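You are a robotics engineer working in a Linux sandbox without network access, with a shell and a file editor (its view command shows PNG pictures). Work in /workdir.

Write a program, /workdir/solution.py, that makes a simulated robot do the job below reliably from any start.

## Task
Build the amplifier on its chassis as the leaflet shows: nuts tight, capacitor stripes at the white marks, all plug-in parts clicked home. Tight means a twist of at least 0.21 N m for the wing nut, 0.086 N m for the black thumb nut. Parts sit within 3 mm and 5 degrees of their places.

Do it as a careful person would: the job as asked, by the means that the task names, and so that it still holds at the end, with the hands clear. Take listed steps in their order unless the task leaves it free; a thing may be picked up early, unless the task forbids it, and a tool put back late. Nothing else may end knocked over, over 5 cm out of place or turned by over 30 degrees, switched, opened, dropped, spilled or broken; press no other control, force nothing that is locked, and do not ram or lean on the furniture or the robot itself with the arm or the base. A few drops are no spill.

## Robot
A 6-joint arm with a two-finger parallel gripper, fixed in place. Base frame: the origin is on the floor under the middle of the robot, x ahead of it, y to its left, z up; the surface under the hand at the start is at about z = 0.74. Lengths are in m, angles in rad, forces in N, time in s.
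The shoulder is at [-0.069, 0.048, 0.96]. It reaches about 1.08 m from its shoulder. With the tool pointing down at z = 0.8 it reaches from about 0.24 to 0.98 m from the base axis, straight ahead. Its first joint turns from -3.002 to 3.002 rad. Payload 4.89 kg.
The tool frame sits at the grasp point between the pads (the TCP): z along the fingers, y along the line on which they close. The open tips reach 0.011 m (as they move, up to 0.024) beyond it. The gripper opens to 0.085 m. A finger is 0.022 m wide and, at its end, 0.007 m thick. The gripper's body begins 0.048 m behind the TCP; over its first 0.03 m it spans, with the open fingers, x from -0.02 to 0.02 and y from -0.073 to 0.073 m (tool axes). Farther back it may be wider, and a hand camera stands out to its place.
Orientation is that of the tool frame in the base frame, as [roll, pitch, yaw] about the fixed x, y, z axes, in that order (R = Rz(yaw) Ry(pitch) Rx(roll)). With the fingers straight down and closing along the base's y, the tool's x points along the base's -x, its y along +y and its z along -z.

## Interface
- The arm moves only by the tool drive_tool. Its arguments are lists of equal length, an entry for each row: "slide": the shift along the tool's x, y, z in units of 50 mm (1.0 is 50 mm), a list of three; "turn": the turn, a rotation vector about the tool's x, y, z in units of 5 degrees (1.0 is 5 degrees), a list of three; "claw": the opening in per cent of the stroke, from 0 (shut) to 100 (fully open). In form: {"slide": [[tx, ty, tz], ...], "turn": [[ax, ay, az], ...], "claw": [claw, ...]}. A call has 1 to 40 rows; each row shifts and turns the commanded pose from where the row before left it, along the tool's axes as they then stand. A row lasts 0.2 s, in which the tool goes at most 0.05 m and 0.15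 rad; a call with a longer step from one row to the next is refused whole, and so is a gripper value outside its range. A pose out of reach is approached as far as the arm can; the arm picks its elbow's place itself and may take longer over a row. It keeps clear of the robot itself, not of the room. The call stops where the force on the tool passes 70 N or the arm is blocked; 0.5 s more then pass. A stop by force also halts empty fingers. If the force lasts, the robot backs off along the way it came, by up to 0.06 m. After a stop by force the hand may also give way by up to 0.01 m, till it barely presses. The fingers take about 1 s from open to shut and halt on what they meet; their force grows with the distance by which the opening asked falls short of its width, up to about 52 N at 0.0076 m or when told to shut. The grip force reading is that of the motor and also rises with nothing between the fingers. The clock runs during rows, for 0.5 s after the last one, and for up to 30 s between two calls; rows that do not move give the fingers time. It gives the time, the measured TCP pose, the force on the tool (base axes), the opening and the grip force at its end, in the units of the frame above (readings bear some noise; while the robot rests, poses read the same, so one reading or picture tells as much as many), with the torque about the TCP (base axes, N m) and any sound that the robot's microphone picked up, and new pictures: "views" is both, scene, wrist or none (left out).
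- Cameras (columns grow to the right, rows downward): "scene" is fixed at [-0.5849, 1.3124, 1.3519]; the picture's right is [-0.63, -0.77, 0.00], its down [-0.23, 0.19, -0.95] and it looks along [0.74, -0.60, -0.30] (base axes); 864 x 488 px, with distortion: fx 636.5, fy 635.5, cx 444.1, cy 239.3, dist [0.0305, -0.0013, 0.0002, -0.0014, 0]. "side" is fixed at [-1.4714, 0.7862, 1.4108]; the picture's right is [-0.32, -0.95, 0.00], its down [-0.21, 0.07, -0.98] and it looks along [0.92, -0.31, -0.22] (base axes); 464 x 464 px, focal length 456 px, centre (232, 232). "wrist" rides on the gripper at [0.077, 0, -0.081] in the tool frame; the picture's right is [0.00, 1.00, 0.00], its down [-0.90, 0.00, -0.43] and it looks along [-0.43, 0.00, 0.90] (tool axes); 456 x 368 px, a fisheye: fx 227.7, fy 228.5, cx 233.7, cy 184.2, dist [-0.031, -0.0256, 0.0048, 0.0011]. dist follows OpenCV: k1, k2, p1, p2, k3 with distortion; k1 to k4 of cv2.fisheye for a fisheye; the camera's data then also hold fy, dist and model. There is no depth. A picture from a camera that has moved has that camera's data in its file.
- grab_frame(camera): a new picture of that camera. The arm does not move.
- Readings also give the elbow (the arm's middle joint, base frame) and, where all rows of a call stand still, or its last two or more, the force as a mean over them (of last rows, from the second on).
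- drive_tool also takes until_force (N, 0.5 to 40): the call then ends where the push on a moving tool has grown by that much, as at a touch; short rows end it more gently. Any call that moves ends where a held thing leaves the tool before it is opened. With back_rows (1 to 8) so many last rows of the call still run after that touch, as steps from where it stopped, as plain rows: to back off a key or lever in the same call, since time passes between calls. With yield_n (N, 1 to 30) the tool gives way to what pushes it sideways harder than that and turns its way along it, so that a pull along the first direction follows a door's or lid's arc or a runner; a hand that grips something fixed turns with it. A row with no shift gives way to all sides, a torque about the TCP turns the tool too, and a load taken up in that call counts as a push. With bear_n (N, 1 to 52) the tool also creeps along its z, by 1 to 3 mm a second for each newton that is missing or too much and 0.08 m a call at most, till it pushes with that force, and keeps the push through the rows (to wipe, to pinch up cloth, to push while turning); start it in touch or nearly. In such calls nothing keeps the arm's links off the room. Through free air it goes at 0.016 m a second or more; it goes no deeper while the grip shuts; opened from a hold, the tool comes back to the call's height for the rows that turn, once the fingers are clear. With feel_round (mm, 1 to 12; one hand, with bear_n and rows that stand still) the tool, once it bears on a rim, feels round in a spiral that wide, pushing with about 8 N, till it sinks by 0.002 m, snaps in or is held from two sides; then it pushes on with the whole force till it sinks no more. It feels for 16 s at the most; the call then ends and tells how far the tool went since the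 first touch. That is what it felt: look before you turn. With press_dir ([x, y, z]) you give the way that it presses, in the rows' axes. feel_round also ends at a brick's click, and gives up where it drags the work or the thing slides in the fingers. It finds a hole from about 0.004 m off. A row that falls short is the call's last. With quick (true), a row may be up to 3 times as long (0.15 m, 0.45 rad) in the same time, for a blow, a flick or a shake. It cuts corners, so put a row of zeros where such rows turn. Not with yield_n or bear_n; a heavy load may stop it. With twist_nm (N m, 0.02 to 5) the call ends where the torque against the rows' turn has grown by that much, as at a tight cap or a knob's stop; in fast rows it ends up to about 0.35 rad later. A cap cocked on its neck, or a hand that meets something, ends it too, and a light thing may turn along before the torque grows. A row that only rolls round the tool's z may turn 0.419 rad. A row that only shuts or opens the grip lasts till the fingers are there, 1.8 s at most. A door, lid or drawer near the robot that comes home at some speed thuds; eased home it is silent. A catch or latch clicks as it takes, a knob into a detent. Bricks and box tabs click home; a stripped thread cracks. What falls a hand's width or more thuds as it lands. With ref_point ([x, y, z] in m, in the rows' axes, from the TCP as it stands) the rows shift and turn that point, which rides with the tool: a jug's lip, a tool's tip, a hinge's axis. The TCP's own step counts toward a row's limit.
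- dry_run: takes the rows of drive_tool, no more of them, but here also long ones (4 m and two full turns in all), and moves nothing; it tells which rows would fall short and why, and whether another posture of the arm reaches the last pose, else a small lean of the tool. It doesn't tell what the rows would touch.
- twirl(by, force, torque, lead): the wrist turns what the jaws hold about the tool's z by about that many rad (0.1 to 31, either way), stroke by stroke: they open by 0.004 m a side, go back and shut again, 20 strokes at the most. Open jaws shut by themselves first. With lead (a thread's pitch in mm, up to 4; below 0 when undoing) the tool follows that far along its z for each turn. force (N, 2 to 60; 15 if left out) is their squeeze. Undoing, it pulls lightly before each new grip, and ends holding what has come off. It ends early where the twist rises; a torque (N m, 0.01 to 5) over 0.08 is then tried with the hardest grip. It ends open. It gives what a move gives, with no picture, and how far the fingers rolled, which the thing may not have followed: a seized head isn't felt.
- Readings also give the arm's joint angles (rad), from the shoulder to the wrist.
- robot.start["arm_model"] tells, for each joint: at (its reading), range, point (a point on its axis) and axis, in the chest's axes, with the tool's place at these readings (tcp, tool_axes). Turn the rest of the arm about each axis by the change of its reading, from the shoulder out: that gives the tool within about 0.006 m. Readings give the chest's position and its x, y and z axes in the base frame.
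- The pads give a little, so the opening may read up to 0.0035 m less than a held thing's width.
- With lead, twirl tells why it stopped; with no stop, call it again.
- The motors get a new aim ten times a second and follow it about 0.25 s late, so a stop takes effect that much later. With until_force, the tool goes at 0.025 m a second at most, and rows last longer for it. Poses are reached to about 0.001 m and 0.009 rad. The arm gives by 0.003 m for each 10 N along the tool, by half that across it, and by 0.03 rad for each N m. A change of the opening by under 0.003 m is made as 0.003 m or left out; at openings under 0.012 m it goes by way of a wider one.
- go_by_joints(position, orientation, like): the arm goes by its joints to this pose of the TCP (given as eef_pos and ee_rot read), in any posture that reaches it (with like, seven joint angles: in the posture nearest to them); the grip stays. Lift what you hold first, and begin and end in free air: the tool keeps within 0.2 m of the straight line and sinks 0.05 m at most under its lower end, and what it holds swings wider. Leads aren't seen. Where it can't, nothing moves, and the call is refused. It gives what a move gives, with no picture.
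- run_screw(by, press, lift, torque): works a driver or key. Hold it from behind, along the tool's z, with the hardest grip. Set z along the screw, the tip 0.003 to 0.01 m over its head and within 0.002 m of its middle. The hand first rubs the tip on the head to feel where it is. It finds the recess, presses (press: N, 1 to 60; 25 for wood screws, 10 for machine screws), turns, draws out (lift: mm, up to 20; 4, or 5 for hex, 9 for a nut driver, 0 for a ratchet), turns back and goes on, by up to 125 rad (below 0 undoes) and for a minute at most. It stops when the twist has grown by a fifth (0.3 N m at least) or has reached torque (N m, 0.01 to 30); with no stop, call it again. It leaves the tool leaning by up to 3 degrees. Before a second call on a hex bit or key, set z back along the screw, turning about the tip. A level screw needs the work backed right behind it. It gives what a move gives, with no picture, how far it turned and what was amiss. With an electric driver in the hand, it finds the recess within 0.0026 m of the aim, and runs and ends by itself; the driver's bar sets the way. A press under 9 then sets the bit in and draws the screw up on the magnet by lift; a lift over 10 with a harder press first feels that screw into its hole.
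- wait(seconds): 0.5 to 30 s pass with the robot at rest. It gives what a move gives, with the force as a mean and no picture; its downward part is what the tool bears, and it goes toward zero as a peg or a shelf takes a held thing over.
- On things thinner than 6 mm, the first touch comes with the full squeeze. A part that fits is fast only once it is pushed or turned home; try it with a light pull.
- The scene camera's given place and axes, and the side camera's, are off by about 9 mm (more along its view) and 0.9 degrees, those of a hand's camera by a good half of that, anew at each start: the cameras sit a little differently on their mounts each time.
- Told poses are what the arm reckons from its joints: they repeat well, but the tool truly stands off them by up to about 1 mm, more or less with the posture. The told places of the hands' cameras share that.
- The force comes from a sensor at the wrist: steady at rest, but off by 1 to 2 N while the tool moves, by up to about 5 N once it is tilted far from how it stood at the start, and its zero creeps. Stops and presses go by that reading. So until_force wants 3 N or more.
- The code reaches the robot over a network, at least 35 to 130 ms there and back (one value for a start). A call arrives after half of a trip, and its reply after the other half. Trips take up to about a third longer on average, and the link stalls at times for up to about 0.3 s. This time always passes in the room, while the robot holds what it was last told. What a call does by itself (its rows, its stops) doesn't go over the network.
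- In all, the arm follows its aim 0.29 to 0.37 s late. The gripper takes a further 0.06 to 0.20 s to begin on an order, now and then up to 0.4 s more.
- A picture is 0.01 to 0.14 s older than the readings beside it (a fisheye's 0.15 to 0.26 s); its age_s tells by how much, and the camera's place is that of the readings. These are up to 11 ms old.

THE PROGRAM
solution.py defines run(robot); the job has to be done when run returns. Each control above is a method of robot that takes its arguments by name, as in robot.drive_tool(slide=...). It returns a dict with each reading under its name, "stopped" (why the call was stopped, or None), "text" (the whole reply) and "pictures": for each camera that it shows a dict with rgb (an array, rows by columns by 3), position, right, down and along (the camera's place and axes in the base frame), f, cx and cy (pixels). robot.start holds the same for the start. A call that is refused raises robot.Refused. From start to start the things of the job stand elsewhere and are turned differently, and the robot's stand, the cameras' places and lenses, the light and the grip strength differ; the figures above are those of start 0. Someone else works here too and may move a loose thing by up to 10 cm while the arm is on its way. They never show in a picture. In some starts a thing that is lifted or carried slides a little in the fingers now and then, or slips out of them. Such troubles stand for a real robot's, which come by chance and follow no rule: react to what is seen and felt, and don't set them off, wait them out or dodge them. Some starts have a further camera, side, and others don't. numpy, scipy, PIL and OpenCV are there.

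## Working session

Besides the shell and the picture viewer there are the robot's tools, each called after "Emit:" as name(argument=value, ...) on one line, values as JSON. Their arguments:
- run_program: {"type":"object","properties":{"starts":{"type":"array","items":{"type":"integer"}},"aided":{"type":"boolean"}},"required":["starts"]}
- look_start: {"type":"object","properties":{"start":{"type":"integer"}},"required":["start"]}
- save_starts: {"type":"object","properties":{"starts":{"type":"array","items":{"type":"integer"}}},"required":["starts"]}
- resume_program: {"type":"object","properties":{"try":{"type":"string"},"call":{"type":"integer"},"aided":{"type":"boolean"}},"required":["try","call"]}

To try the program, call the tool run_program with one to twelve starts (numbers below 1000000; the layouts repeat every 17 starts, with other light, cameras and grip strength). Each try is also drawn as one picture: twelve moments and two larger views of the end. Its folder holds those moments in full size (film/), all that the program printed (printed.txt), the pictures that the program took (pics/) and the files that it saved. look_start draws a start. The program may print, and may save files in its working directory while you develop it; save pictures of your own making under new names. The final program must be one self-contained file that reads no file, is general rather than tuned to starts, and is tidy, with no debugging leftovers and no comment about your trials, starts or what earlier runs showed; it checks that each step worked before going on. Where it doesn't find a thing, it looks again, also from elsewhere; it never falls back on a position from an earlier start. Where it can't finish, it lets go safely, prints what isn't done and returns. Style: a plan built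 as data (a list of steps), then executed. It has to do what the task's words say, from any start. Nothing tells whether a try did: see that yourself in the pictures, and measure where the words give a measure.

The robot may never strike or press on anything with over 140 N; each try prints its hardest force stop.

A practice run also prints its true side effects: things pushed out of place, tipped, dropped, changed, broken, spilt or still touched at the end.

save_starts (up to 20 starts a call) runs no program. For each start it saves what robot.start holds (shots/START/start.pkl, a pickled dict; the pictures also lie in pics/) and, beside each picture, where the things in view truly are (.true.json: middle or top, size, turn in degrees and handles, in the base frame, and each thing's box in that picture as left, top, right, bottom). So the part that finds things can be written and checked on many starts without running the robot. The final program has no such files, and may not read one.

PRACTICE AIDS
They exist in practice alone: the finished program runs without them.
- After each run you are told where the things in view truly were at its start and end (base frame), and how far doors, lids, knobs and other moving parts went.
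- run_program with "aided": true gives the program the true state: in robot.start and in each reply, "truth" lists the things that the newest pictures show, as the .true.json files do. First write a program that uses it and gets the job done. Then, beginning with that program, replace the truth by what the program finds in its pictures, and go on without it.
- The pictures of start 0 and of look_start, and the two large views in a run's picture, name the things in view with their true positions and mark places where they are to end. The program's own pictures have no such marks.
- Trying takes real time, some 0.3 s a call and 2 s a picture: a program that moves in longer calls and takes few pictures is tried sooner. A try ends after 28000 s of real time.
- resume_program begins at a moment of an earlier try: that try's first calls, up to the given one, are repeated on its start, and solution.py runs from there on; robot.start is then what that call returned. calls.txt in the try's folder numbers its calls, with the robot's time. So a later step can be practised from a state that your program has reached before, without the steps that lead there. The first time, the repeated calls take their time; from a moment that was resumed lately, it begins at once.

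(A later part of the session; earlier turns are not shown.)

```bash
cd /workdir; cat src/p40_arm.py src/p50_find.py
```

```text
# ---------------------------------------------------------------- the arm

STRAIGHT_DOWN = np.diag([-1.0, 1.0, -1.0, 1.0])
AIM_STEP = np.array([0.6 * MM] * 3 + [0.006] * 3)


def pointing_down(point, yaw, lean=0.0):
    """The tool at a point, its camera behind it as seen along yaw, its tips leaning forward."""
    return shift(*point) @ turn(yaw * Z) @ STRAIGHT_DOWN @ turn(-lean * Y)


class Kinematics:
    """The six joints, elbow up, with the lengths of the robot's own arm model."""

    def __init__(self, start):
        model = start['arm_model']
        points, axes = np.array(model['point']), np.array(model['axis'])
        side = axes[1]
        flat = points - np.outer(points @ side, side)
        self.base = points[0] + start['chest position']
        self.upper, self.fore = length(flat[3] - flat[1]), length(flat[4] - flat[3])
        self.elbow_aside, self.aside = (points[[3, 5]] - points[0]) @ side
        self.wrist = (points[6] - points[5]) @ -axes[5]
        self.hand = (np.array(model['tcp']) - points[5]) @ axes[6]
        self.limits = np.array([r for r in model['range'] if r[0] < r[1]])

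    def joints(self, pose, spare=0.03):
        """The joint angles for a pose of the tool, or None where it is out of reach."""
        along = pose[:3, 2]
        centre = place_of(pose) - self.hand * along - self.base
        if length(centre[:2]) < self.aside + 0.1:
            return None
        first = heading(centre) - math.asin(self.aside / length(centre[:2]))
        out = np.array([math.cos(first), math.sin(first), 0])
        side = np.cross(Z, out)
        axis = unit(np.cross(along, side))
        root = centre - self.wrist * axis
        far, high = root @ out, root[2]
        cosine = (far ** 2 + high ** 2 - self.upper ** 2 - self.fore ** 2) / (2 * self.upper * self.fore)
        if abs(cosine) > 0.985:
            return None
        third = math.acos(cosine)
        second = math.atan2(far, high) - math.atan2(self.fore * math.sin(third),
                                                    self.upper + self.fore * cosine)
        angles = np.array([first, second, third, second + third + math.atan2(axis[2], axis @ out),
                           math.acos(np.clip(along @ side, -1, 1)),
                           math.atan2(along @ np.cross(pose[:3, 0], axis), -axis @ pose[:3, 0])])
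        inside = (angles > self.limits[:, 0] + spare) & (angles < self.limits[:, 1] - spare)
        return angles if inside.all() else None

    def chain(self, angles):
        """The elbow, the forearm's end, both wrist joints, and the tool's pose."""
        first, second, third, fourth, fifth, sixth = angles
        out = np.array([math.cos(first), math.sin(first), 0])
        side = np.cross(Z, out)
        elbow = (self.base + self.elbow_aside * side
                 + self.upper * (math.sin(second) * out + math.cos(second) * Z))
        end = elbow + self.fore * (math.sin(second + third) * out + math.cos(second + third) * Z)
        root = end + (self.aside - self.elbow_aside) * side
        pitch = fourth - second - third
        axis = math.cos(pitch) * out + math.sin(pitch) * Z
        centre = root + self.wrist * axis
        along = math.cos(fifth) * side + math.sin(fifth) * np.cross(side, axis)
        across = -math.cos(sixth) * axis - math.sin(sixth) * np.cross(along, axis)
        pose = shift(*(centre + self.hand * along))
        pose[:3, :3] = np.array([across, np.cross(along, across), along]).T
        return np.array([elbow, end, root, centre]), pose

    def raised(self, angles, height):
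        """The posture after lifting the tool from the shoulder, if the height is above zero."""
        swing = max(0, height) / length((self.chain(angles)[0][2] - self.base)[:2])
        return angles - swing * np.array([0, 1, 0, 1, 0, 0])

    @staticmethod
    def between(first, last, per_row=1):
        """Postures on the way from one to another, so many for each row that it takes."""
        rows = 1 + int(np.abs((last - first) / [0.045, 0.045, 0.08, 0.12, 0.12, 0.12]).max())
        return np.linspace(first, last, rows * per_row + 1)[1:]


class Arm:
    """Drives the tool through poses in the base frame and keeps the newest readings."""

    def __init__(self, robot):
        self.robot = robot
        self.kinematics = Kinematics(robot.start)
        self.lens = Lens()
        self.heard = ''
        self.note(robot.start)
        self.aim = self.pose
        self.claw = min(100.0, 100 * self.gap / STROKE)

    def note(self, reply):
        self.reply = reply
        self.pose = shift(*reply['eef_pos'])
        self.pose[:3, :3] = Rotation.from_euler('xyz', reply['ee_rot']).as_matrix()
        self.gap = reply['finger_gap']
        self.force = np.array(reply.get('mean force', reply['ft_force']))
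        self.stopped = reply['stopped']

    def follow(self, poses, pace=0.045, rest=0, loaded=False, **options):
        """Goes through the poses by at most pace per row, then rests for some rows.

        Returns whether it got through. The rows count from the commanded pose, which the tool
        follows only to a step; unless it is loaded, the readings correct what is known of it.
        """
        rows, last = [], self.aim
        for pose in poses:
            move = as_six(inverse(last) @ pose)
            count = 1 + int(max(length(move[:3]) / pace, length(move[3:]) / (3.1 * pace)))
            stations = [last @ nudge(move * k / count) for k in range(count + 1)]
            rows += [as_six(inverse(a) @ b) for a, b in zip(stations, stations[1:])]
            last = pose
        rows = np.array(rows + [np.zeros(6)] * rest)
        for first in range(0, len(rows), 40):
            some = rows[first:first + 40]
            self.note(self.robot.drive_tool(slide=(some[:, :3] / 0.05).tolist(),
                                            turn=(some[:, 3:] / (5 * DEG)).tolist(),
                                            claw=[self.claw] * len(some), views='none', **options))
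            if self.stopped:
                self.aim = self.pose
                return False
        self.aim = self.pose if 'bear_n' in options or 'yield_n' in options else last
        if rest and not loaded:
            self.aim = self.pose @ nudge(np.clip(as_six(inverse(self.pose) @ self.aim),
                                                 -AIM_STEP, AIM_STEP))
        return True

    def go_exactly(self, pose):
        """A short way through the air by the joints, which the rows' steps do not blur."""
        angles = Rotation.from_matrix(pose[:3, :3]).as_euler('xyz')
        self.note(self.robot.go_by_joints(position=place_of(pose).tolist(), orientation=angles.tolist()))
        self.aim = pose

    def grip(self, gap):
        self.claw = float(np.clip(100 * gap / STROKE, 0, 100))
        self.follow([], rest=1, loaded=True)

    def look(self):
        view = View(self.robot.grab_frame(camera='wrist')['pictures']['wrist'], self.lens, self.gap)
        self.lens.note(self.pose, view.told)
        return view
# ---------------------------------------------------------------- telling paints apart

def likelihoods(view, colours):
    """The log-likelihood of every paint (last axis) for a view's colours, over an unknown one's."""
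    result = np.empty(colours.shape[:-1] + (len(COLOURS),), np.float32)
    burnt_out = (colours * view.tint > 247) @ [1, 2, 4]
    for pattern in np.unique(burnt_out):
        where = burnt_out == pattern
        some, doubt = colours[where], np.diag([4.5 + 14 * (pattern >> k & 1) for k in range(3)]) ** 2
        for k, colour in enumerate(0.9 * COLOURS):
            cover = 0.27 ** 2 * np.outer(colour, colour) + GLOSS[k] ** 2 + doubt
            misfit = (((some - colour) @ np.linalg.inv(cover)) * (some - colour)).sum(-1)
            result[where, k] = 13 - 4.5 * np.log1p(misfit / 6) - 0.5 * np.linalg.slogdet(cover)[1]
    return result


def likeliest_paints(view):
    """For every pixel its paint's number; -1 for an unknown one, HAND where nothing shows."""
    if view.paints is None:
        odds = likelihoods(view, view.image())
        view.paints = np.where(odds.max(-1) > -0.5, odds.argmax(-1), -1)
        view.paints[view.paints == HAND] = BLACK
        bench = cv2.morphologyEx(np.uint8(view.paints == BENCH), cv2.MORPH_OPEN, np.ones((3, 3)))
        _, labels, stats, _ = cv2.connectedComponentsWithStats(bench, connectivity=4)
        view.paints[(view.paints == BENCH) & ((stats[labels, cv2.CC_STAT_AREA] < 1500) | (bench == 0))] = -1
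        pixels = np.mgrid[:odds.shape[1], :odds.shape[0]].T
        fingers = trace([(finger_solids(view.gap), view.tool)], view.eye,
                        view.rays(pixels[::2, ::2].reshape(-1, 2)))[1] == HAND
        fingers = cv2.resize(np.uint8(fingers.reshape(pixels[::2, ::2].shape[:2])), odds.shape[1::-1])
        view.paints[~view.shows(pixels) | (cv2.dilate(fingers, np.ones((19, 19))) > 0)] = HAND
    return view.paints


def paints_at(view, points):
    paints = likeliest_paints(view)
    pixels = np.clip(np.rint(view.pixels(points)).astype(int), 0, np.array(paints.shape[::-1]) - 1)
    return paints[pixels[..., 1], pixels[..., 0]]


def paint_numbers(names):
    return [PAINT_NAMES.index(name) for name in names.split()]


# ---------------------------------------------------------------- recognising parts

class Window:
    """The pixels of a view around a point, in which a thing of some radius is sought."""

    def __init__(self, view, point, radius, reach, around=()):
        self.view = view
        per_metre = view.focal[0] / length(point - view.eye)
        self.step = max(0.8, radius * per_metre / (18 if radius < 0.1 else 36))
        self.reach = int(reach * per_metre / self.step + 1)
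        half = int(1.1 * radius * per_metre / self.step + 4) + self.reach
        pixels = view.pixels(point) + self.step * np.mgrid[-half:half + 1, -half:half + 1].T
        inner = (slice(self.reach, -self.reach),) * 2
        ways = view.rays(pixels)
        self.ways = ways[inner]
        hand = (finger_solids(view.gap), view.tool)
        behind = trace([hand, *around], view.eye, ways.reshape(-1, 3))[1].reshape(ways.shape[:2])
        shown = view.shows(pixels, 2) & (cv2.dilate(np.uint8(behind == HAND), np.ones((3, 3))) == 0)
        odds = likelihoods(view, view.sample(pixels, 1 if self.step < 2 else 2))
        self.paints = 1 / (1 + np.exp(np.maximum(odds.max(-1, keepdims=True), 0) - odds - 2))
        self.ground = np.maximum(np.take_along_axis(self.paints, behind[..., None], -1)[..., 0],
                                 self.paints[..., [BENCH, WOOD]].max(-1))
        self.paints[~shown], self.ground[~shown] = 0.4, 0.7
        self.bare = np.float32(behind == BENCH)

    def match(self, kind, pose):
        """How alike the kind looks here, from 0 to 1, and the pose slid to where it does most."""
        depth, paint, _, _ = trace([(kind.solids, pose)], self.view.eye, self.ways.reshape(-1, 3))
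        paint = np.where(np.isfinite(depth), paint, -1).reshape(self.ways.shape[:2])
        body = np.uint8(paint >= 0)
        if not body.any():
            return 0.0, pose

        def mean(picture, mask):
            return cv2.matchTemplate(np.ascontiguousarray(picture), np.float32(mask / mask.sum()),
                                     cv2.TM_CCORR)

        masks = {k: paint == k for k in np.unique(paint) if k >= 0}
        weights = {k: mask.sum() ** 0.6 for k, mask in masks.items()}
        inside = sum(weights[k] * mean(self.paints[..., k], mask) for k, mask in masks.items())
        own = self.paints[..., list(masks)].max(-1)
        outside = mean(np.maximum(self.ground * (1 - 0.6 * own * self.bare), 0.6 * (1 - own)),
                       cv2.dilate(body, np.ones((7, 7))) > body)
        scores = inside / sum(weights.values()) * outside
        cell = np.array(np.unravel_index(scores.argmax(), scores.shape))
        middle = kind.middle_at(pose)
        there = self.view.pixels(middle) + (cell[::-1] - self.reach) * self.step
        return float(scores.max()), shift(*self.view.on_level(there, middle[2]) - middle) @ pose


def orientations(kind, stances):
    """A kind's orientations on a level, as far as they look different."""
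    for stance in stances:
        twins = kind.twins if abs(stance[2, 2]) > 0.9 else 1 + kind.two_ended
        for yaw in np.arange(0, 360 / twins, 15):
            yield turn(yaw * DEG * Z) @ stance


def recognise(views, kind, point, level, reach, around=(), stances=None):
    """The score and pose of a kind that rests on a level, about where the first view sees a point.

    The first view proposes poses, and all views judge them.
    """
    view = views[0]
    window = Window(view, point, kind.radius, reach, around)
    found = []
    for orientation in orientations(kind, stances or kind.stances):
        height = kind.middle_at(kind.resting(orientation, point, level))[2]
        place = view.on_level(view.pixels(point), height)
        found.append(window.match(kind, kind.resting(orientation, place, level)))
    found.sort(key=lambda match: -match[0])
    others = [Window(other, kind.middle_at(found[0][1]), 1.2 * kind.radius, 2 * MM, around)
              for other in views[1:]]
    return max(((np.mean([score] + [other.match(kind, pose)[0] for other in others]), pose)
                for score, pose in found[:12]), key=lambda match: match[0])


def best_views(views, point, count):
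    """The nearest views that show a point well."""
    ring = point + 0.012 * np.array([X, -X, Y, -Y])
    good = [view for view in views if (paints_at(view, ring) != HAND).all()]
    return sorted(good, key=lambda view: length(view.eye - point))[:count]


def patches(view, kind, level):
    """The middles of a view's patches that have a kind's colours and could be of its size."""
    mask = np.isin(likeliest_paints(view), paint_numbers(kind.colours))
    _, _, stats, centres = cv2.connectedComponentsWithStats(np.uint8(mask))
    for (*_, wide, high, area), centre in zip(stats[1:], centres[1:]):
        point = view.on_level(centre, level + kind.middle[2])
        far = length(point - view.eye)
        across = 2 * kind.radius * view.focal[0] / far
        if (view.eye[2] - level > 0.6 * far and area > max(6, 0.04 * across ** 2)
                and max(wide, high) < 1.4 * across + 4):
            yield point


def sightings(views, kind, level, wanted, around=()):
    """Scores and poses, best first, of what looks like a kind at the points that are wanted."""
    tried, found = [], []
    for point, view in sorted(((point, view) for view in views for point in patches(view, kind, level)
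                               if wanted(point)), key=lambda pair: length(pair[0] - pair[1].eye)):
        if all(length((point - other)[:2]) > 0.7 * kind.radius + 0.004 for other in tried):
            tried.append(point)
            judges = [view] + [other for other in best_views(views, point, 3) if other is not view]
            found.append(recognise(judges[:3], kind, point, level, 0.5 * kind.radius, around))
    return sorted(found, key=lambda match: -match[0])


# ---------------------------------------------------------------- big things, seen from above

def level_cells(frame, low, high, pitch):
    xs, ys = (np.arange(a, b, pitch) for a, b in zip(low, high))
    return carry(frame, np.stack([*np.meshgrid(xs, ys), np.zeros((len(ys), len(xs)))], -1))


def best_oblong(filled, bare, pitch, half, yaws, open_back=False):
    """The score, cell and yaw of the oblong that is best filled and has a bare rim round it."""
    reach = int((length(half) + 0.03) / pitch)
    offsets = np.mgrid[-reach:reach + 1, -reach:reach + 1].T * pitch
    found = []
    for yaw in yaws:
        local = offsets @ turn(yaw * Z)[:2, :2]
        beyond = (np.abs(local) - half).max(-1)
        rim = (beyond > 0.003) & (beyond < 0.025) & (local[..., 1] < (half[1] if open_back else 1))
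        inside, rim = np.float32((beyond < 0) / (beyond < 0).sum()), np.float32(rim / rim.sum())
        score = (cv2.filter2D(np.float32(filled), -1, inside - rim)
                 * np.minimum(1, 2 * cv2.filter2D(np.float32(bare), -1, rim)))
        found.append((score.max(), np.unravel_index(score.argmax(), score.shape), yaw))
    return max(found)


def chassis_guess(view):
    """Where a view shows a blue-grey oblong of the chassis's size with wood round it, or None."""
    cells = level_cells(shift(*view.eye[:2], BENCH_HEIGHT + 0.012), (-0.65, -0.65), (0.65, 0.65), 0.005)
    paints = paints_at(view, cells)
    score, cell, yaw = best_oblong(np.isin(paints, paint_numbers('chassis grey steel navy blue fins')),
                                   paints == BENCH, 0.005, (0.162, 0.082), np.arange(60) * 3 * DEG)
    return shift(*cells[cell][:2], BENCH_HEIGHT) @ turn(yaw * Z) if score > 0.45 else None


def fit_chassis(view, guess):
    stages = ((4, 5), (3, 4), (2, 3))
    return max((fit_pose([view], CHASSIS.solids, guess @ turn(yaw * Z), (0.03, 0.03) + ON_LEVEL[2:],
                         (), stages) for yaw in (0, math.pi)), key=lambda fit: fit[1])


class Relief:
    """How high unknown things may stand on the bench: all space that no view shows to be empty."""

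    LOW, HIGH, PITCH = np.array([-0.85, -0.5]), np.array([0.9, 0.65]), 0.005

    def __init__(self, views, frame):
        self.frame = frame
        self.cells = level_cells(frame, self.LOW, self.HIGH, self.PITCH)
        paints = np.array([paints_at(view, self.cells) for view in views])
        seen, bare = (paints != HAND).sum(0), (paints == BENCH).sum(0)
        self.bare = bare > 0.2 * seen
        wide = cv2.morphologyEx(np.uint8(self.bare), cv2.MORPH_OPEN, np.ones((9, 9)))
        self.bench = cv2.fillConvexPoly(0 * wide, cv2.convexHull(cv2.findNonZero(wide)), 1) > 0
        covered = np.uint8(self.bench & ~self.bare & (seen > 1))
        standing = cv2.morphologyEx(covered, cv2.MORPH_OPEN, np.ones((3, 3))) > 0
        self.heights = np.zeros(standing.shape, np.float32)
        for height in np.arange(0.01, 0.31, 0.01):
            self.heights[standing] = height
            paints = np.array([paints_at(view, self.cells[standing] + height * Z) for view in views])
            standing[standing] = (paints == BENCH).sum(0) < np.clip((paints != HAND).sum(0) / 3, 1, 2)

    def leaflet(self):
        """The pose of the leaflet that stands behind the frame's origin, or None."""
        behind = np.abs(carry(inverse(self.frame), self.cells)[..., 0]) < 0.45
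        score, cell, yaw = best_oblong((self.heights > 0) & behind, self.bare, self.PITCH,
                                       (0.212, 0.07), np.arange(-40, 41, 1.5) * DEG, open_back=True)
        pose = self.frame @ turn(yaw * Z)
        pose[:3, 3] = self.cells[cell]
        return pose @ shift(0, -0.07, 0) if score > 0.65 else None

    def leave_out(self, kind, pose, margin):
        """Forgets what stands where a thing with its own model does."""
        corners = np.int32(np.rint(self.index(carry(pose, kind.corners))))
        mask = cv2.fillConvexPoly(np.zeros(self.heights.shape, np.uint8), cv2.convexHull(corners), 1)
        self.heights[cv2.dilate(mask, np.ones((2 * int(margin / self.PITCH) + 1,) * 2)) > 0] = 0

    def index(self, points):
        return (carry(inverse(self.frame), points)[..., :2] - self.LOW) / self.PITCH

    def at(self, picture, points):
        cells = np.clip(np.rint(self.index(points)).astype(int), 0, np.array(picture.shape[::-1]) - 1)
        return picture[cells[..., 1], cells[..., 0]]
```

```bash
cd /workdir; cat src/p60_world.py
```

```text
# ---------------------------------------------------------------- what is known to stand where

@dataclass(eq=False)
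class Thing:
    kind: Kind
    pose: np.ndarray
    loose: bool = True

    @property
    def middle(self):
        return self.kind.middle_at(self.pose)

    def outline(self):
        return cv2.convexHull(np.float32(carry(self.pose, self.kind.corners)[:, :2]))

    def covers(self, point, margin):
        return cv2.pointPolygonTest(self.outline(), (float(point[0]), float(point[1])), True) > -margin


class World:
    """The things with a model, and the relief of all else."""

    FAR = 0.03

    def __init__(self):
        self.things = []
        self.relief = self.roofs = None

    def take_relief(self, relief):
        self.relief = relief
        self.roofs = [cv2.dilate(relief.heights, cv2.getStructuringElement(cv2.MORPH_ELLIPSE, (n, n)))
                      for n in (3, 11, 21)]

    def scene(self, point, without=(), within=0.08):
        """The models that may show near a point."""
        return [(thing.kind.solids, thing.pose) for thing in self.things if thing not in without
                and length(thing.middle - point) < thing.kind.radius + within]

    def room(self, points, radii, without=(), only=None):
        """The room, up to FAR, that is left round each of some balls."""
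        flat, radii = points.reshape(-1, 3), np.broadcast_to(radii, points.shape[:-1]).ravel()
        room = np.full(len(flat), self.FAR)
        if only is None:
            roof = 0 if self.relief is None else np.choose(
                np.digitize(radii, (0.008, 0.032)), [self.relief.at(r, flat) for r in self.roofs])
            room = np.minimum(room, flat[:, 2] - radii - BENCH_HEIGHT - roof)
        for thing in only or self.things:
            near = np.flatnonzero(np.linalg.norm(flat - thing.middle, axis=1)
                                  < thing.kind.radius + radii + self.FAR)
            if thing in without or not len(near):
                continue
            local = carry(inverse(thing.pose), flat[near])
            for solid in thing.kind.solids:
                close = np.linalg.norm(local - solid.middle, axis=1) < solid.radius + radii[near] + room[near]
                if close.any():
                    some = near[close]
                    room[some] = np.minimum(room[some], solid.distance(local[close]) - radii[some])
        return room.reshape(points.shape[:-1])

    def free_distance(self, without):
        """For each cell of the relief, how far the nearest thing or edge of the bench is."""
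        free = np.uint8(self.relief.bench & (self.relief.heights == 0))
        for thing in self.things:
            if thing not in without:
                corners = self.relief.index(carry(thing.pose, thing.kind.corners))
                cv2.fillConvexPoly(free, cv2.convexHull(np.int32(np.rint(corners))), 0)
        return cv2.distanceTransform(free, cv2.DIST_L2, 5) * self.relief.PITCH


# ---------------------------------------------------------------- planning grips and ways

HOVER = 0.045
LEAN_LIMIT = 62 * DEG


@dataclass
class Move:
    """A way to take a thing to a goal. hold is the tool's pose in the thing's frame."""
    cost: float
    hold: np.ndarray
    width: float
    opening: float
    source: np.ndarray
    goal: np.ndarray


def lean_of(tool):
    return math.acos(np.clip(-tool[2, 2], -1, 1))


def grip_frames(kind, pose):
    """Each grip of a kind with each way to turn the finger tips, which stand at the grip's middle."""
    level = math.atan2(pose[2, 1], pose[2, 0]) if kind.cylinder and abs(pose[2, 2]) < 0.9 else 0
    for grip in kind.grips:
        spins = range(SPINS // kind.twins if kind.cylinder else 1)
        other = X if grip.axis[2] else Z
        for spin, sign, step in itertools.product(spins, (1, -1), range(1 if grip.axis[2] else 24)):
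            frame = np.eye(4)
            frame[:3, :3] = np.array([np.cross(other, sign * grip.axis), sign * grip.axis, -other]).T
            spun = turn((level + spin * math.tau / SPINS) * Z)
            frame = spun @ shift(*grip.patch.mean(0)) @ frame @ turn(step * 15 * DEG * Y)
            yield grip, frame, carry(inverse(frame) @ spun, grip.patch)


def seatings(patch):
    """Where the tips may stand from a grip's middle, and how well the pads cover its faces there."""
    deepest = min(patch[:, 2].max() / MM + 5, 34 + patch[:, 2].min() / MM)
    places = np.array([(x, 0, z) for x in (0, -2, 2, -4, 4, -6, 6, -8, 8)
                       for z in np.arange(deepest, patch[:, 2].min() / MM + 1, -1.0)]) * MM
    away = patch - places[:, None]
    cover = np.clip(np.minimum(0.011 - np.abs(away[..., 0]), -away[..., 2]) / 0.002, 0, 1).mean(1)
    worth = cover - 25 * np.abs(places[:, 0])
    return places[cover > 0.25], worth[cover > 0.25]


class Planner:
    def __init__(self, world, kinematics):
        self.world, self.kinematics = world, kinematics

    def body_balls(self, angles, extra=()):
        """Balls round the wrist, the forearm and the hand's body, and more in the tool's frame."""
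        (elbow, end, root, centre), tool = self.kinematics.chain(angles)
        balls = np.vstack([HAND_BALLS, *extra])
        return np.vstack([np.c_[carry(tool, balls[:, :3]), balls[:, 3]], [*centre, 0.068], [*root, 0.068],
                          *[[*(end + (elbow - end) * k / 4), 0.066] for k in range(3)]])

    def body_room(self, postures, extra=(), without=()):
        balls = np.array([self.body_balls(angles, extra) for angles in postures])
        return self.world.room(balls[..., :3], balls[..., 3], without).min(1)

    def posture_cost(self, tool, without=()):
        """How awkward it is for the arm to come down to this pose; None where it cannot."""
        angles = self.kinematics.joints(tool, 0.12)
        if angles is None or self.kinematics.joints(shift(0, 0, HOVER + 0.02) @ tool) is None:
            return None
        room = self.body_room([angles], without=without)[0]
        if room < 0 or abs(math.sin(angles[4])) < 0.35:
            return None
        return (0.3 * max(0, 1 - room / 0.015) + 0.3 * max(0, 0.6 - angles[2])
                + 0.01 * angles[5] ** 2 + 0.15 * lean_of(tool) ** 2)

    def seating_costs(self, thing, pose, tips, width, opening, places):
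        """The cost of each place of the tips about a pose of the tips; inf where they do not fit."""
        tool = tips @ shift(0, 0, -tip_depth(width))
        cost = self.posture_cost(tool, [thing])
        if cost is None:
            return None
        skin = np.vstack([finger_points(opening), finger_points(width + 0.0025)])
        points = carry(tool, skin[None, :, :3] + places[:, None])
        room = self.world.room(points, skin[:, 3], [thing]).min(1)
        own = self.world.room(points, skin[:, 3], only=[Thing(thing.kind, pose)]).min(1)
        return np.where(np.minimum(room, own) > 0, cost + 0.5 * np.maximum(0, 1 - room / 0.002), np.inf)

    def moves(self, thing, goals, leans=(0, LEAN_LIMIT)):
        """Ways to take a thing to any of some poses, with a lean in a range there, best first."""
        kind, found, known = thing.kind, [], {}

        def cheapest(poses, limits, grip, frame, opening, places):
            options = []
            for pose in poses:
                tips = pose @ frame
                if abs(tips[2, 1]) < 0.4 and limits[0] <= lean_of(tips) <= limits[1]:
                    key = (grip, len(places), *np.round(tips[:3].ravel(), 4))
                    if key not in known:
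                        known[key] = self.seating_costs(thing, pose, tips, grip.width, opening, places)
                    if known[key] is not None:
                        options.append((known[key] + 3 * abs(tips[2, 1]), pose))
            return options

        sources, goals = kind.same_as(thing.pose), [same for goal in goals for same in kind.same_as(goal)]
        for grip, frame, patch in grip_frames(kind, thing.pose):
            if not any(leans[0] <= lean_of(goal @ frame) <= leans[1] for goal in goals):
                continue
            places, worth = seatings(patch)
            opening = grip.width + 0.007
            starts = cheapest(sources, (0, LEAN_LIMIT), grip, frame, opening, places)
            if not starts or np.isinf([cost for cost, _ in starts]).all():
                continue
            start_costs = np.array([cost for cost, _ in starts])
            for cost, goal in cheapest(goals, leans, grip, frame, opening, places):
                total = cost + start_costs.min(0) - worth
                best = total.argmin()
                if np.isfinite(total[best]):
                    hold = frame @ shift(*places[best] - tip_depth(grip.width) * Z)
                    found.append(Move(total[best], hold, grip.width, opening,
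                                      starts[start_costs[:, best].argmin()][1], goal))
        return sorted(found, key=lambda move: move.cost)

    def spots(self, thing, towards, count=4):
        """Roomy places on the bench, well within reach, to put a thing down on its way."""
        relief, free = self.world.relief, self.world.free_distance([thing])
        cells = relief.cells[..., :2]
        out = np.linalg.norm(cells - self.kinematics.base[:2], axis=-1)
        way = np.linalg.norm(cells - thing.middle[:2], axis=-1) + np.linalg.norm(cells - towards[:2], axis=-1)
        worth = np.minimum(free, thing.kind.radius + 0.06) - 0.06 * way - np.maximum(0, np.abs(out - 0.6) - 0.14)
        for _ in range(count):
            spot = cells.reshape(-1, 2)[worth.argmax()]
            worth[np.linalg.norm(cells - spot, axis=-1) < 0.09] = -1
            yield spot, free

    def resting_places(self, thing, stance, spot, free):
        """Poses of a thing in a stance on a spot that leave room round it."""
        kind = thing.kind
        low, high = kind.corners.min(0), kind.corners.max(0)
        box = np.stack(np.meshgrid(*np.linspace(low, high, 9).T), -1).reshape(-1, 3)
        twins = kind.twins if abs(stance[2, 2]) > 0.9 else 1
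        poses = [kind.resting(turn(yaw * DEG * Z) @ stance, spot, BENCH_HEIGHT)
                 for yaw in np.arange(0, 360 / twins, 15 if twins == SPINS else 30)]
        return [pose for pose in poses if self.world.relief.at(free, carry(pose, box)).min() > 0.012]

    def way(self, start, goal, extra, without=()):
        """Legs of tool poses from one pose in the air to another, as low as is free; or None."""
        ends = [self.kinematics.joints(pose, -0.02) for pose in (start, goal)]
        if ends[0] is None or ends[1] is None:
            return None
        least = min(0.008, *self.body_room(ends, extra, without) - 0.001)
        lower, higher = sorted((start[2, 3], goal[2, 3]))
        for level in [lower, *(higher + np.arange(0, 0.4, 0.025))]:
            lifted = [self.kinematics.raised(q, level - pose[2, 3]) for q, pose in zip(ends, (start, goal))]
            corners = [ends[0], *lifted, ends[1]]
            legs = [self.kinematics.between(a, b, 4) for a, b in zip(corners, corners[1:]) if length(a - b) > 1e-6]
            if all(self.body_room(leg, extra, without).min() >= least for leg in legs):
                return [[self.kinematics.chain(q)[1] for q in leg[3::4]] for leg in legs]
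        return None
```

```bash
cd /workdir; cat solution.py; cat dev/exp.py dev/exp2.py dev/survey.py
```

```text
import sys; sys.path.insert(0,'/workdir/dev')
from exp2 import *
def run(robot):
    h=H(robot,3); a=h.a; h.load('caps'); bd=h.get(BOARD,False); yaw=heading(bd.pose[:3,1])
    for x in (30,68):
        t=h.get(CARD); t.pose=CARD.resting(t.pose,t.middle,.74)
        goal=h.fit(t,shift(x*MM,.030,.002),bd,.011,lim=42,leans=(0,LEAN_LIMIT),release=False)
        v=h.snap('in'); h.inhand(v); h.release(ease=40); t.loose=False; t.pose=goal; h.snap('done')
    h.state('cards')
from lib import *
def keep(v,name,**k):
    pic=dict(rgb=v.raw,position=place_of(v.told),right=v.told[:3,0],down=v.told[:3,1],along=v.told[:3,2],f=v.focal[0],fy=v.focal[1],cx=v.centre[0],cy=v.centre[1],dist=v.bend[3::-1])
    pickle.dump(dict(pic=pic,gap=v.gap,**k),open(name+'.pkl','wb'))
def go(a,P,rest=2,**k):
    if a.kinematics.joints(P) is None: print('unreachable',place_of(P)); return False
    return a.follow(a.kinematics.between(a.aim,P),rest=rest,**k)
def over(pt,h,yaw,lean=0,back=0.0):
    "camera h above pt"
    P=pointing_down([0,0,0],yaw,lean); return shift(*(np.array(pt)+[0,0,h]-back*np.array([np.cos(yaw),np.sin(yaw),0])-carry(P,place_of(CAMERA_IN_TOOL))))@P
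def find_chassis(a):
    a.follow([shift(0,0,HIGH-a.pose[2,3])@a.pose])
    for az in (35,-15,80,-60):
        go(a,pointing_down([.06+.5*np.cos(az*DEG),.5*np.sin(az*DEG),HIGH],az*DEG)); v=a.look()
        g=chassis_guess(v)
        if g is None: continue
        az2=heading(place_of(g)); go(a,over(place_of(g),.4,az2,0,.08)); v2=a.look()
        g=chassis_guess(v2)
        if g is None: continue
        P,s=fit_chassis(v2,g)
        if s>.1: return P,v2
def calibrate(a,C,v0):
    yaw=heading(C[:3,1]); V=[v0]
    for x,y,h,dy,lean in ((0,-.02,.2,0,0),(.07,0,.17,1.5,0),(-.07,0,.17,-1.5,0),(0,-.13,.15,0,.5),(0.0,0,.19,2.2,-.3),(0,0,.19,-2.2,-.3)):
        P=over(carry(C,[x,y,0]),h,yaw+dy,lean,.03)
        if go(a,P): V.append(a.look())
    C,=fit_lens(a.lens,[(V,CHASSIS.solids,C)]); print('mount',as_six(a.lens.error),'chassis',as_six(C),[round(Edges(v,CHASSIS.solids,C).score(),2) for v in V])
    return C,V
from exp import *
B=lambda x,y,z,R=UPRIGHT:shift((47+x)*MM,y*MM,(20+z)*MM)@R
def up(P,h): return shift(0,0,h)@P
def f3(x,k=1): return np.round(np.array(x)*k,1).tolist()
class H:
    def __init__(s,robot,start):
        s.r=robot; s.a=Arm(robot); s.w,s.C=world_of(start); s.a.lens.error=pickle.load(open(f'/workdir/data/{start}/cal.pkl','rb'))[1]
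        s.p=Planner(s.w,kin(start)); s.a.kinematics=s.p.kinematics; s.held=None; s.n=0; s.chassis=s.w.things[0]
    def state(s,name): pickle.dump(([(t.kind.name,t.pose,t.loose) for t in s.w.things],s.a.aim,s.a.claw,s.held and s.w.things.index(s.held),getattr(s,'hold',None)),open(f'/workdir/data/st_{name}.pkl','wb')); print('state',name,'clock',s.a.reply['clock'])
    def load(s,name):
        T,s.a.aim,s.a.claw,h,s.hold=pickle.load(open(f'/workdir/data/st_{name}.pkl','rb')); s.w.things=[Thing(KINDS[n],P,l) for n,P,l in T]; s.held=h and s.w.things[h]; s.chassis=s.w.things[0]
    def get(s,kind,loose=True): return [t for t in s.w.things if t.kind is kind and t.loose==loose][0]
    def travel(s,goal,rest=2):
        extra=[finger_balls(s.a.gap)]
        if s.held: c=carry(inverse(s.hold),s.held.kind.corners); extra.append(np.c_[c,np.full(len(c),.004)])
        legs=s.p.way(s.a.aim,goal,extra,[s.held]); assert legs is not None
        ok=s.a.follow([p for leg in legs for p in leg+leg[-1:]],rest=rest)
        if not ok: print('STOPPED',s.a.stopped)
    def snap(s,name,kind=None,P=None,around=()):
        v=s.a.look(); s.n+=1; keep(v,f'{s.n:02d}_{name}',mount=s.a.lens.error); return v
    def draw(s,v,kind,P,around=(),name=''): cv2.imwrite(f'o{s.n:02d}_{name}.png',overlay(v,kind.solids,P,around,label=name))
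    def look_at(s,pt,d=.165):
        best=[]; q0=s.a.kinematics.joints(s.a.aim,-.1)
        for yaw in np.arange(0,360,30)*DEG:
            for lean in (0,.35,.7):
                T=pointing_down([0,0,0],yaw,lean); T=shift(*(pt-carry(T,place_of(CAMERA_IN_TOOL)+d*np.array([-.35,0,.937]))))@T
                q=s.a.kinematics.joints(T,.1)
                if q is not None and s.p.body_room([q],[finger_balls(.085)])[0]>.008: best.append((lean+.2*abs(q[5]),T))
        s.travel(min(best,key=lambda b:b[0])[1])
    def take(s,t,goals,leans=(0,LEAN_LIMIT),squeeze=0.02,pick=None):
        s.a.claw=100; s.look_at(t.middle,.165+.5*max(0,t.kind.radius-.03)); v=s.snap('see'); ar=s.w.scene(t.middle,[t])
        t.pose,sc=fit_pose([v],t.kind.solids,t.pose,around=ar); s.draw(v,t.kind,t.pose,ar,'see')
        M=s.p.moves(t,goals(),leans); m=M[0] if pick is None else [m for m in M if pick(m)][0]; t.pose=m.source
        s.a.claw=100*m.opening/STROKE; s.travel(up(m.source@m.hold,HOVER)); v2=s.snap('hover')
        P,sc2=fit_pose([v,v2],t.kind.solids,t.pose,around=ar); d=place_of(P)-place_of(t.pose); t.pose=P
        T=P@m.hold; s.a.go_exactly(up(T,.03)); s.a.follow([up(T,.004)]); s.a.follow([T],pace=.002,rest=2); f0=s.a.force
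        s.a.grip(max(0,m.width-squeeze)); s.a.follow([],rest=2,loaded=True); f1=s.a.force
        s.hold=inverse(t.pose)@s.a.pose; s.held=t
        v=s.snap('held'); P2,sc3=fit_pose([v],t.kind.solids,t.pose,(.002,.002,1e-4,.01,.01,.05),around=ar); s.draw(v,t.kind,P2,ar,'held')
        print(t.kind.name,'scores',f3([sc,sc2,sc3],100),'hover d',f3(d,1e3),'lean',round(lean_of(T)/DEG),'gap',s.a.gap,'F',f3(f0),f3(f1),'closing moved',f3(as_six(inverse(t.pose)@P2)[:3],1e3))
        s.hold=inverse(P2)@s.a.pose
        s.a.follow([up(s.a.aim,.004)],pace=.002); s.a.follow([up(s.a.aim,HOVER)]); return m
    def inhand(s,v):
        t=s.held; P=v.tool@inverse(s.hold); ar=s.w.scene(place_of(P),[t],.15)
        P2,sc=fit_pose([v],t.kind.solids,P,(.002,.0005,.0005,.005,.03,.01),ar,axes=v.tool[:3,:3]); s.draw(v,t.kind,P2,ar,'inhand')
        print('  in hand',f3(v.tool[:3,:3].T@(t.kind.middle_at(P2)-t.kind.middle_at(P)),1e3),f3(as_six(inverse(P)@P2)[3:],1/DEG),round(sc,2)); s.hold=inverse(P2)@v.tool; return P2
    def hover(s,goal,base,h):
        "goal: pose now; base thing gets refitted"
        rel=inverse(base.pose)@goal; s.travel(up(goal@s.hold,h+.012)); s.a.follow([up(goal@s.hold,h)],rest=3); v=s.snap('over'); P=s.inhand(v)
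        ar=s.w.scene(base.middle,[s.held,base],.2)+[(s.held.kind.solids,P)]
        Pb,sc=fit_pose([v],base.kind.solids,base.pose,around=ar); s.draw(v,base.kind,Pb,ar,'base')
        print('  base moved',f3(place_of(Pb@rel)-place_of(goal),1e3),round(sc,2)); base.pose=Pb; return Pb@rel
    def probe(s,goal,h,lim=40,over=.02,step=.001):
        s.a.go_exactly(up(goal@s.hold,h)); s.a.follow([],rest=3); f0=s.a.force; log=[]
        for k in range(int((h+over)/step)):
            s.a.follow([up(s.a.aim,-step)],rest=3,loaded=True); f=s.a.force-f0; z=(s.a.pose@inverse(s.hold))[2,3]-goal[2,3]
            snd=extra(s.a.reply); log.append(f'{z*1e3:.1f}:{f[2]:.0f}'+(f'({f[0]:.0f},{f[1]:.0f})' if length(f[:2])>2 else '')+(f'[{snd}]' if snd else ''))
            if f[2]>lim or s.a.stopped: break
        print('  probe',' '.join(log),s.a.stopped or ''); return f[2]
    def release(s,open_by=.007,ease=0.):
        t=s.held; t.pose=s.a.pose@inverse(s.hold)
        if ease>3: s.a.follow([up(s.a.aim,(ease-2)*.0003)],rest=1,loaded=True)
        s.a.grip(s.a.gap+open_by); s.held=None; s.a.follow([up(s.a.aim,.004)],pace=.002); s.a.follow([up(s.a.aim,HOVER)],rest=2)
    def stand(s,t,near):
        def goals():
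            spot,free=next(s.p.spots(t,near)); return s.p.resting_places(t,UPRIGHT,spot,free)
        m=s.take(t,goals); s.travel(up(m.goal@s.hold,HOVER)); s.inhand(s.snap('stand')); f=s.probe(m.goal,.003,lim=2.5,over=.003); s.release(); t.pose=m.goal
    def fit(s,t,seat,base,h,lim=40,leans=(0,.02),release=True,pre=0,**k):
        m=s.take(t,lambda:[up(base.pose@seat,pre)],leans,**k); goal=s.hover(up(m.goal,-pre),base,max(h,.02))
        f=s.probe(goal,h,lim)
        if release: s.release(ease=f); t.loose=False; s.snap('done')
        return goal
def extra(r): return [(q,r[q]) for q in r if r[q] is not None and q not in ('text', 'clock', 'eef_pos', 'ee_rot', 'ft_force', 'mean force', 'torque', 'finger_gap', 'gripper_force', 'joint angles', 'elbow', 'chest position', 'chest axes','pictures',"joints allow a turn about the tool's z of",'truth')] or ''
def poke(h,point,yaw,hh=.004,lim=45,gap=0.):
    "closed tips down onto a point; logs tip height above it"
    a=h.a; a.grip(gap); T=min((pointing_down(point+[0,0,tip_depth(gap)],yaw+k*math.pi) for k in (0,1)),key=lambda T:abs((a.kinematics.joints(T,-1))[5]))
    h.travel(up(T,.03)); h.hold=np.eye(4); h.probe(T,hh,lim); a.follow([up(a.pose,.04)],rest=2)
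import sys; sys.path.insert(0,'/workdir/dev')
from exp import *
def run(robot):
    a=Arm(robot); C,v=find_chassis(a); C,V=calibrate(a,C,v)
    for i,v in enumerate(V): keep(v,f'cal{i}')
    pickle.dump((C,a.lens.error),open('cal.pkl','wb'))
    a.follow([shift(0,0,1.0-a.pose[2,3])@a.pose])
    truth={}
    for i,(x,y) in enumerate([(-.4,-.15),(-.15,-.17),(.1,-.17),(.35,-.17),(.55,-.15),(.5,.08),(.3,.08),(0,0.02),(-.35,.05)]):
        p=carry(C,[x,y,0]); P=over(p,.33,heading(C[:3,1]))
        while a.kinematics.joints(P) is None and length(p[:2])>.5: p[:2]*=.98; P=over(p,.33,heading(C[:3,1]))
        if go(a,P):
            o=robot.grab_frame(camera='wrist'); keep(View(o['pictures']['wrist'],a.lens,a.gap),f'sv{i}')
            for t in o['truth']: truth[(t['name'],tuple(t['centre']))]=t
    pickle.dump(list(truth.values()),open('truth.pkl','wb')); print(len(truth))
```

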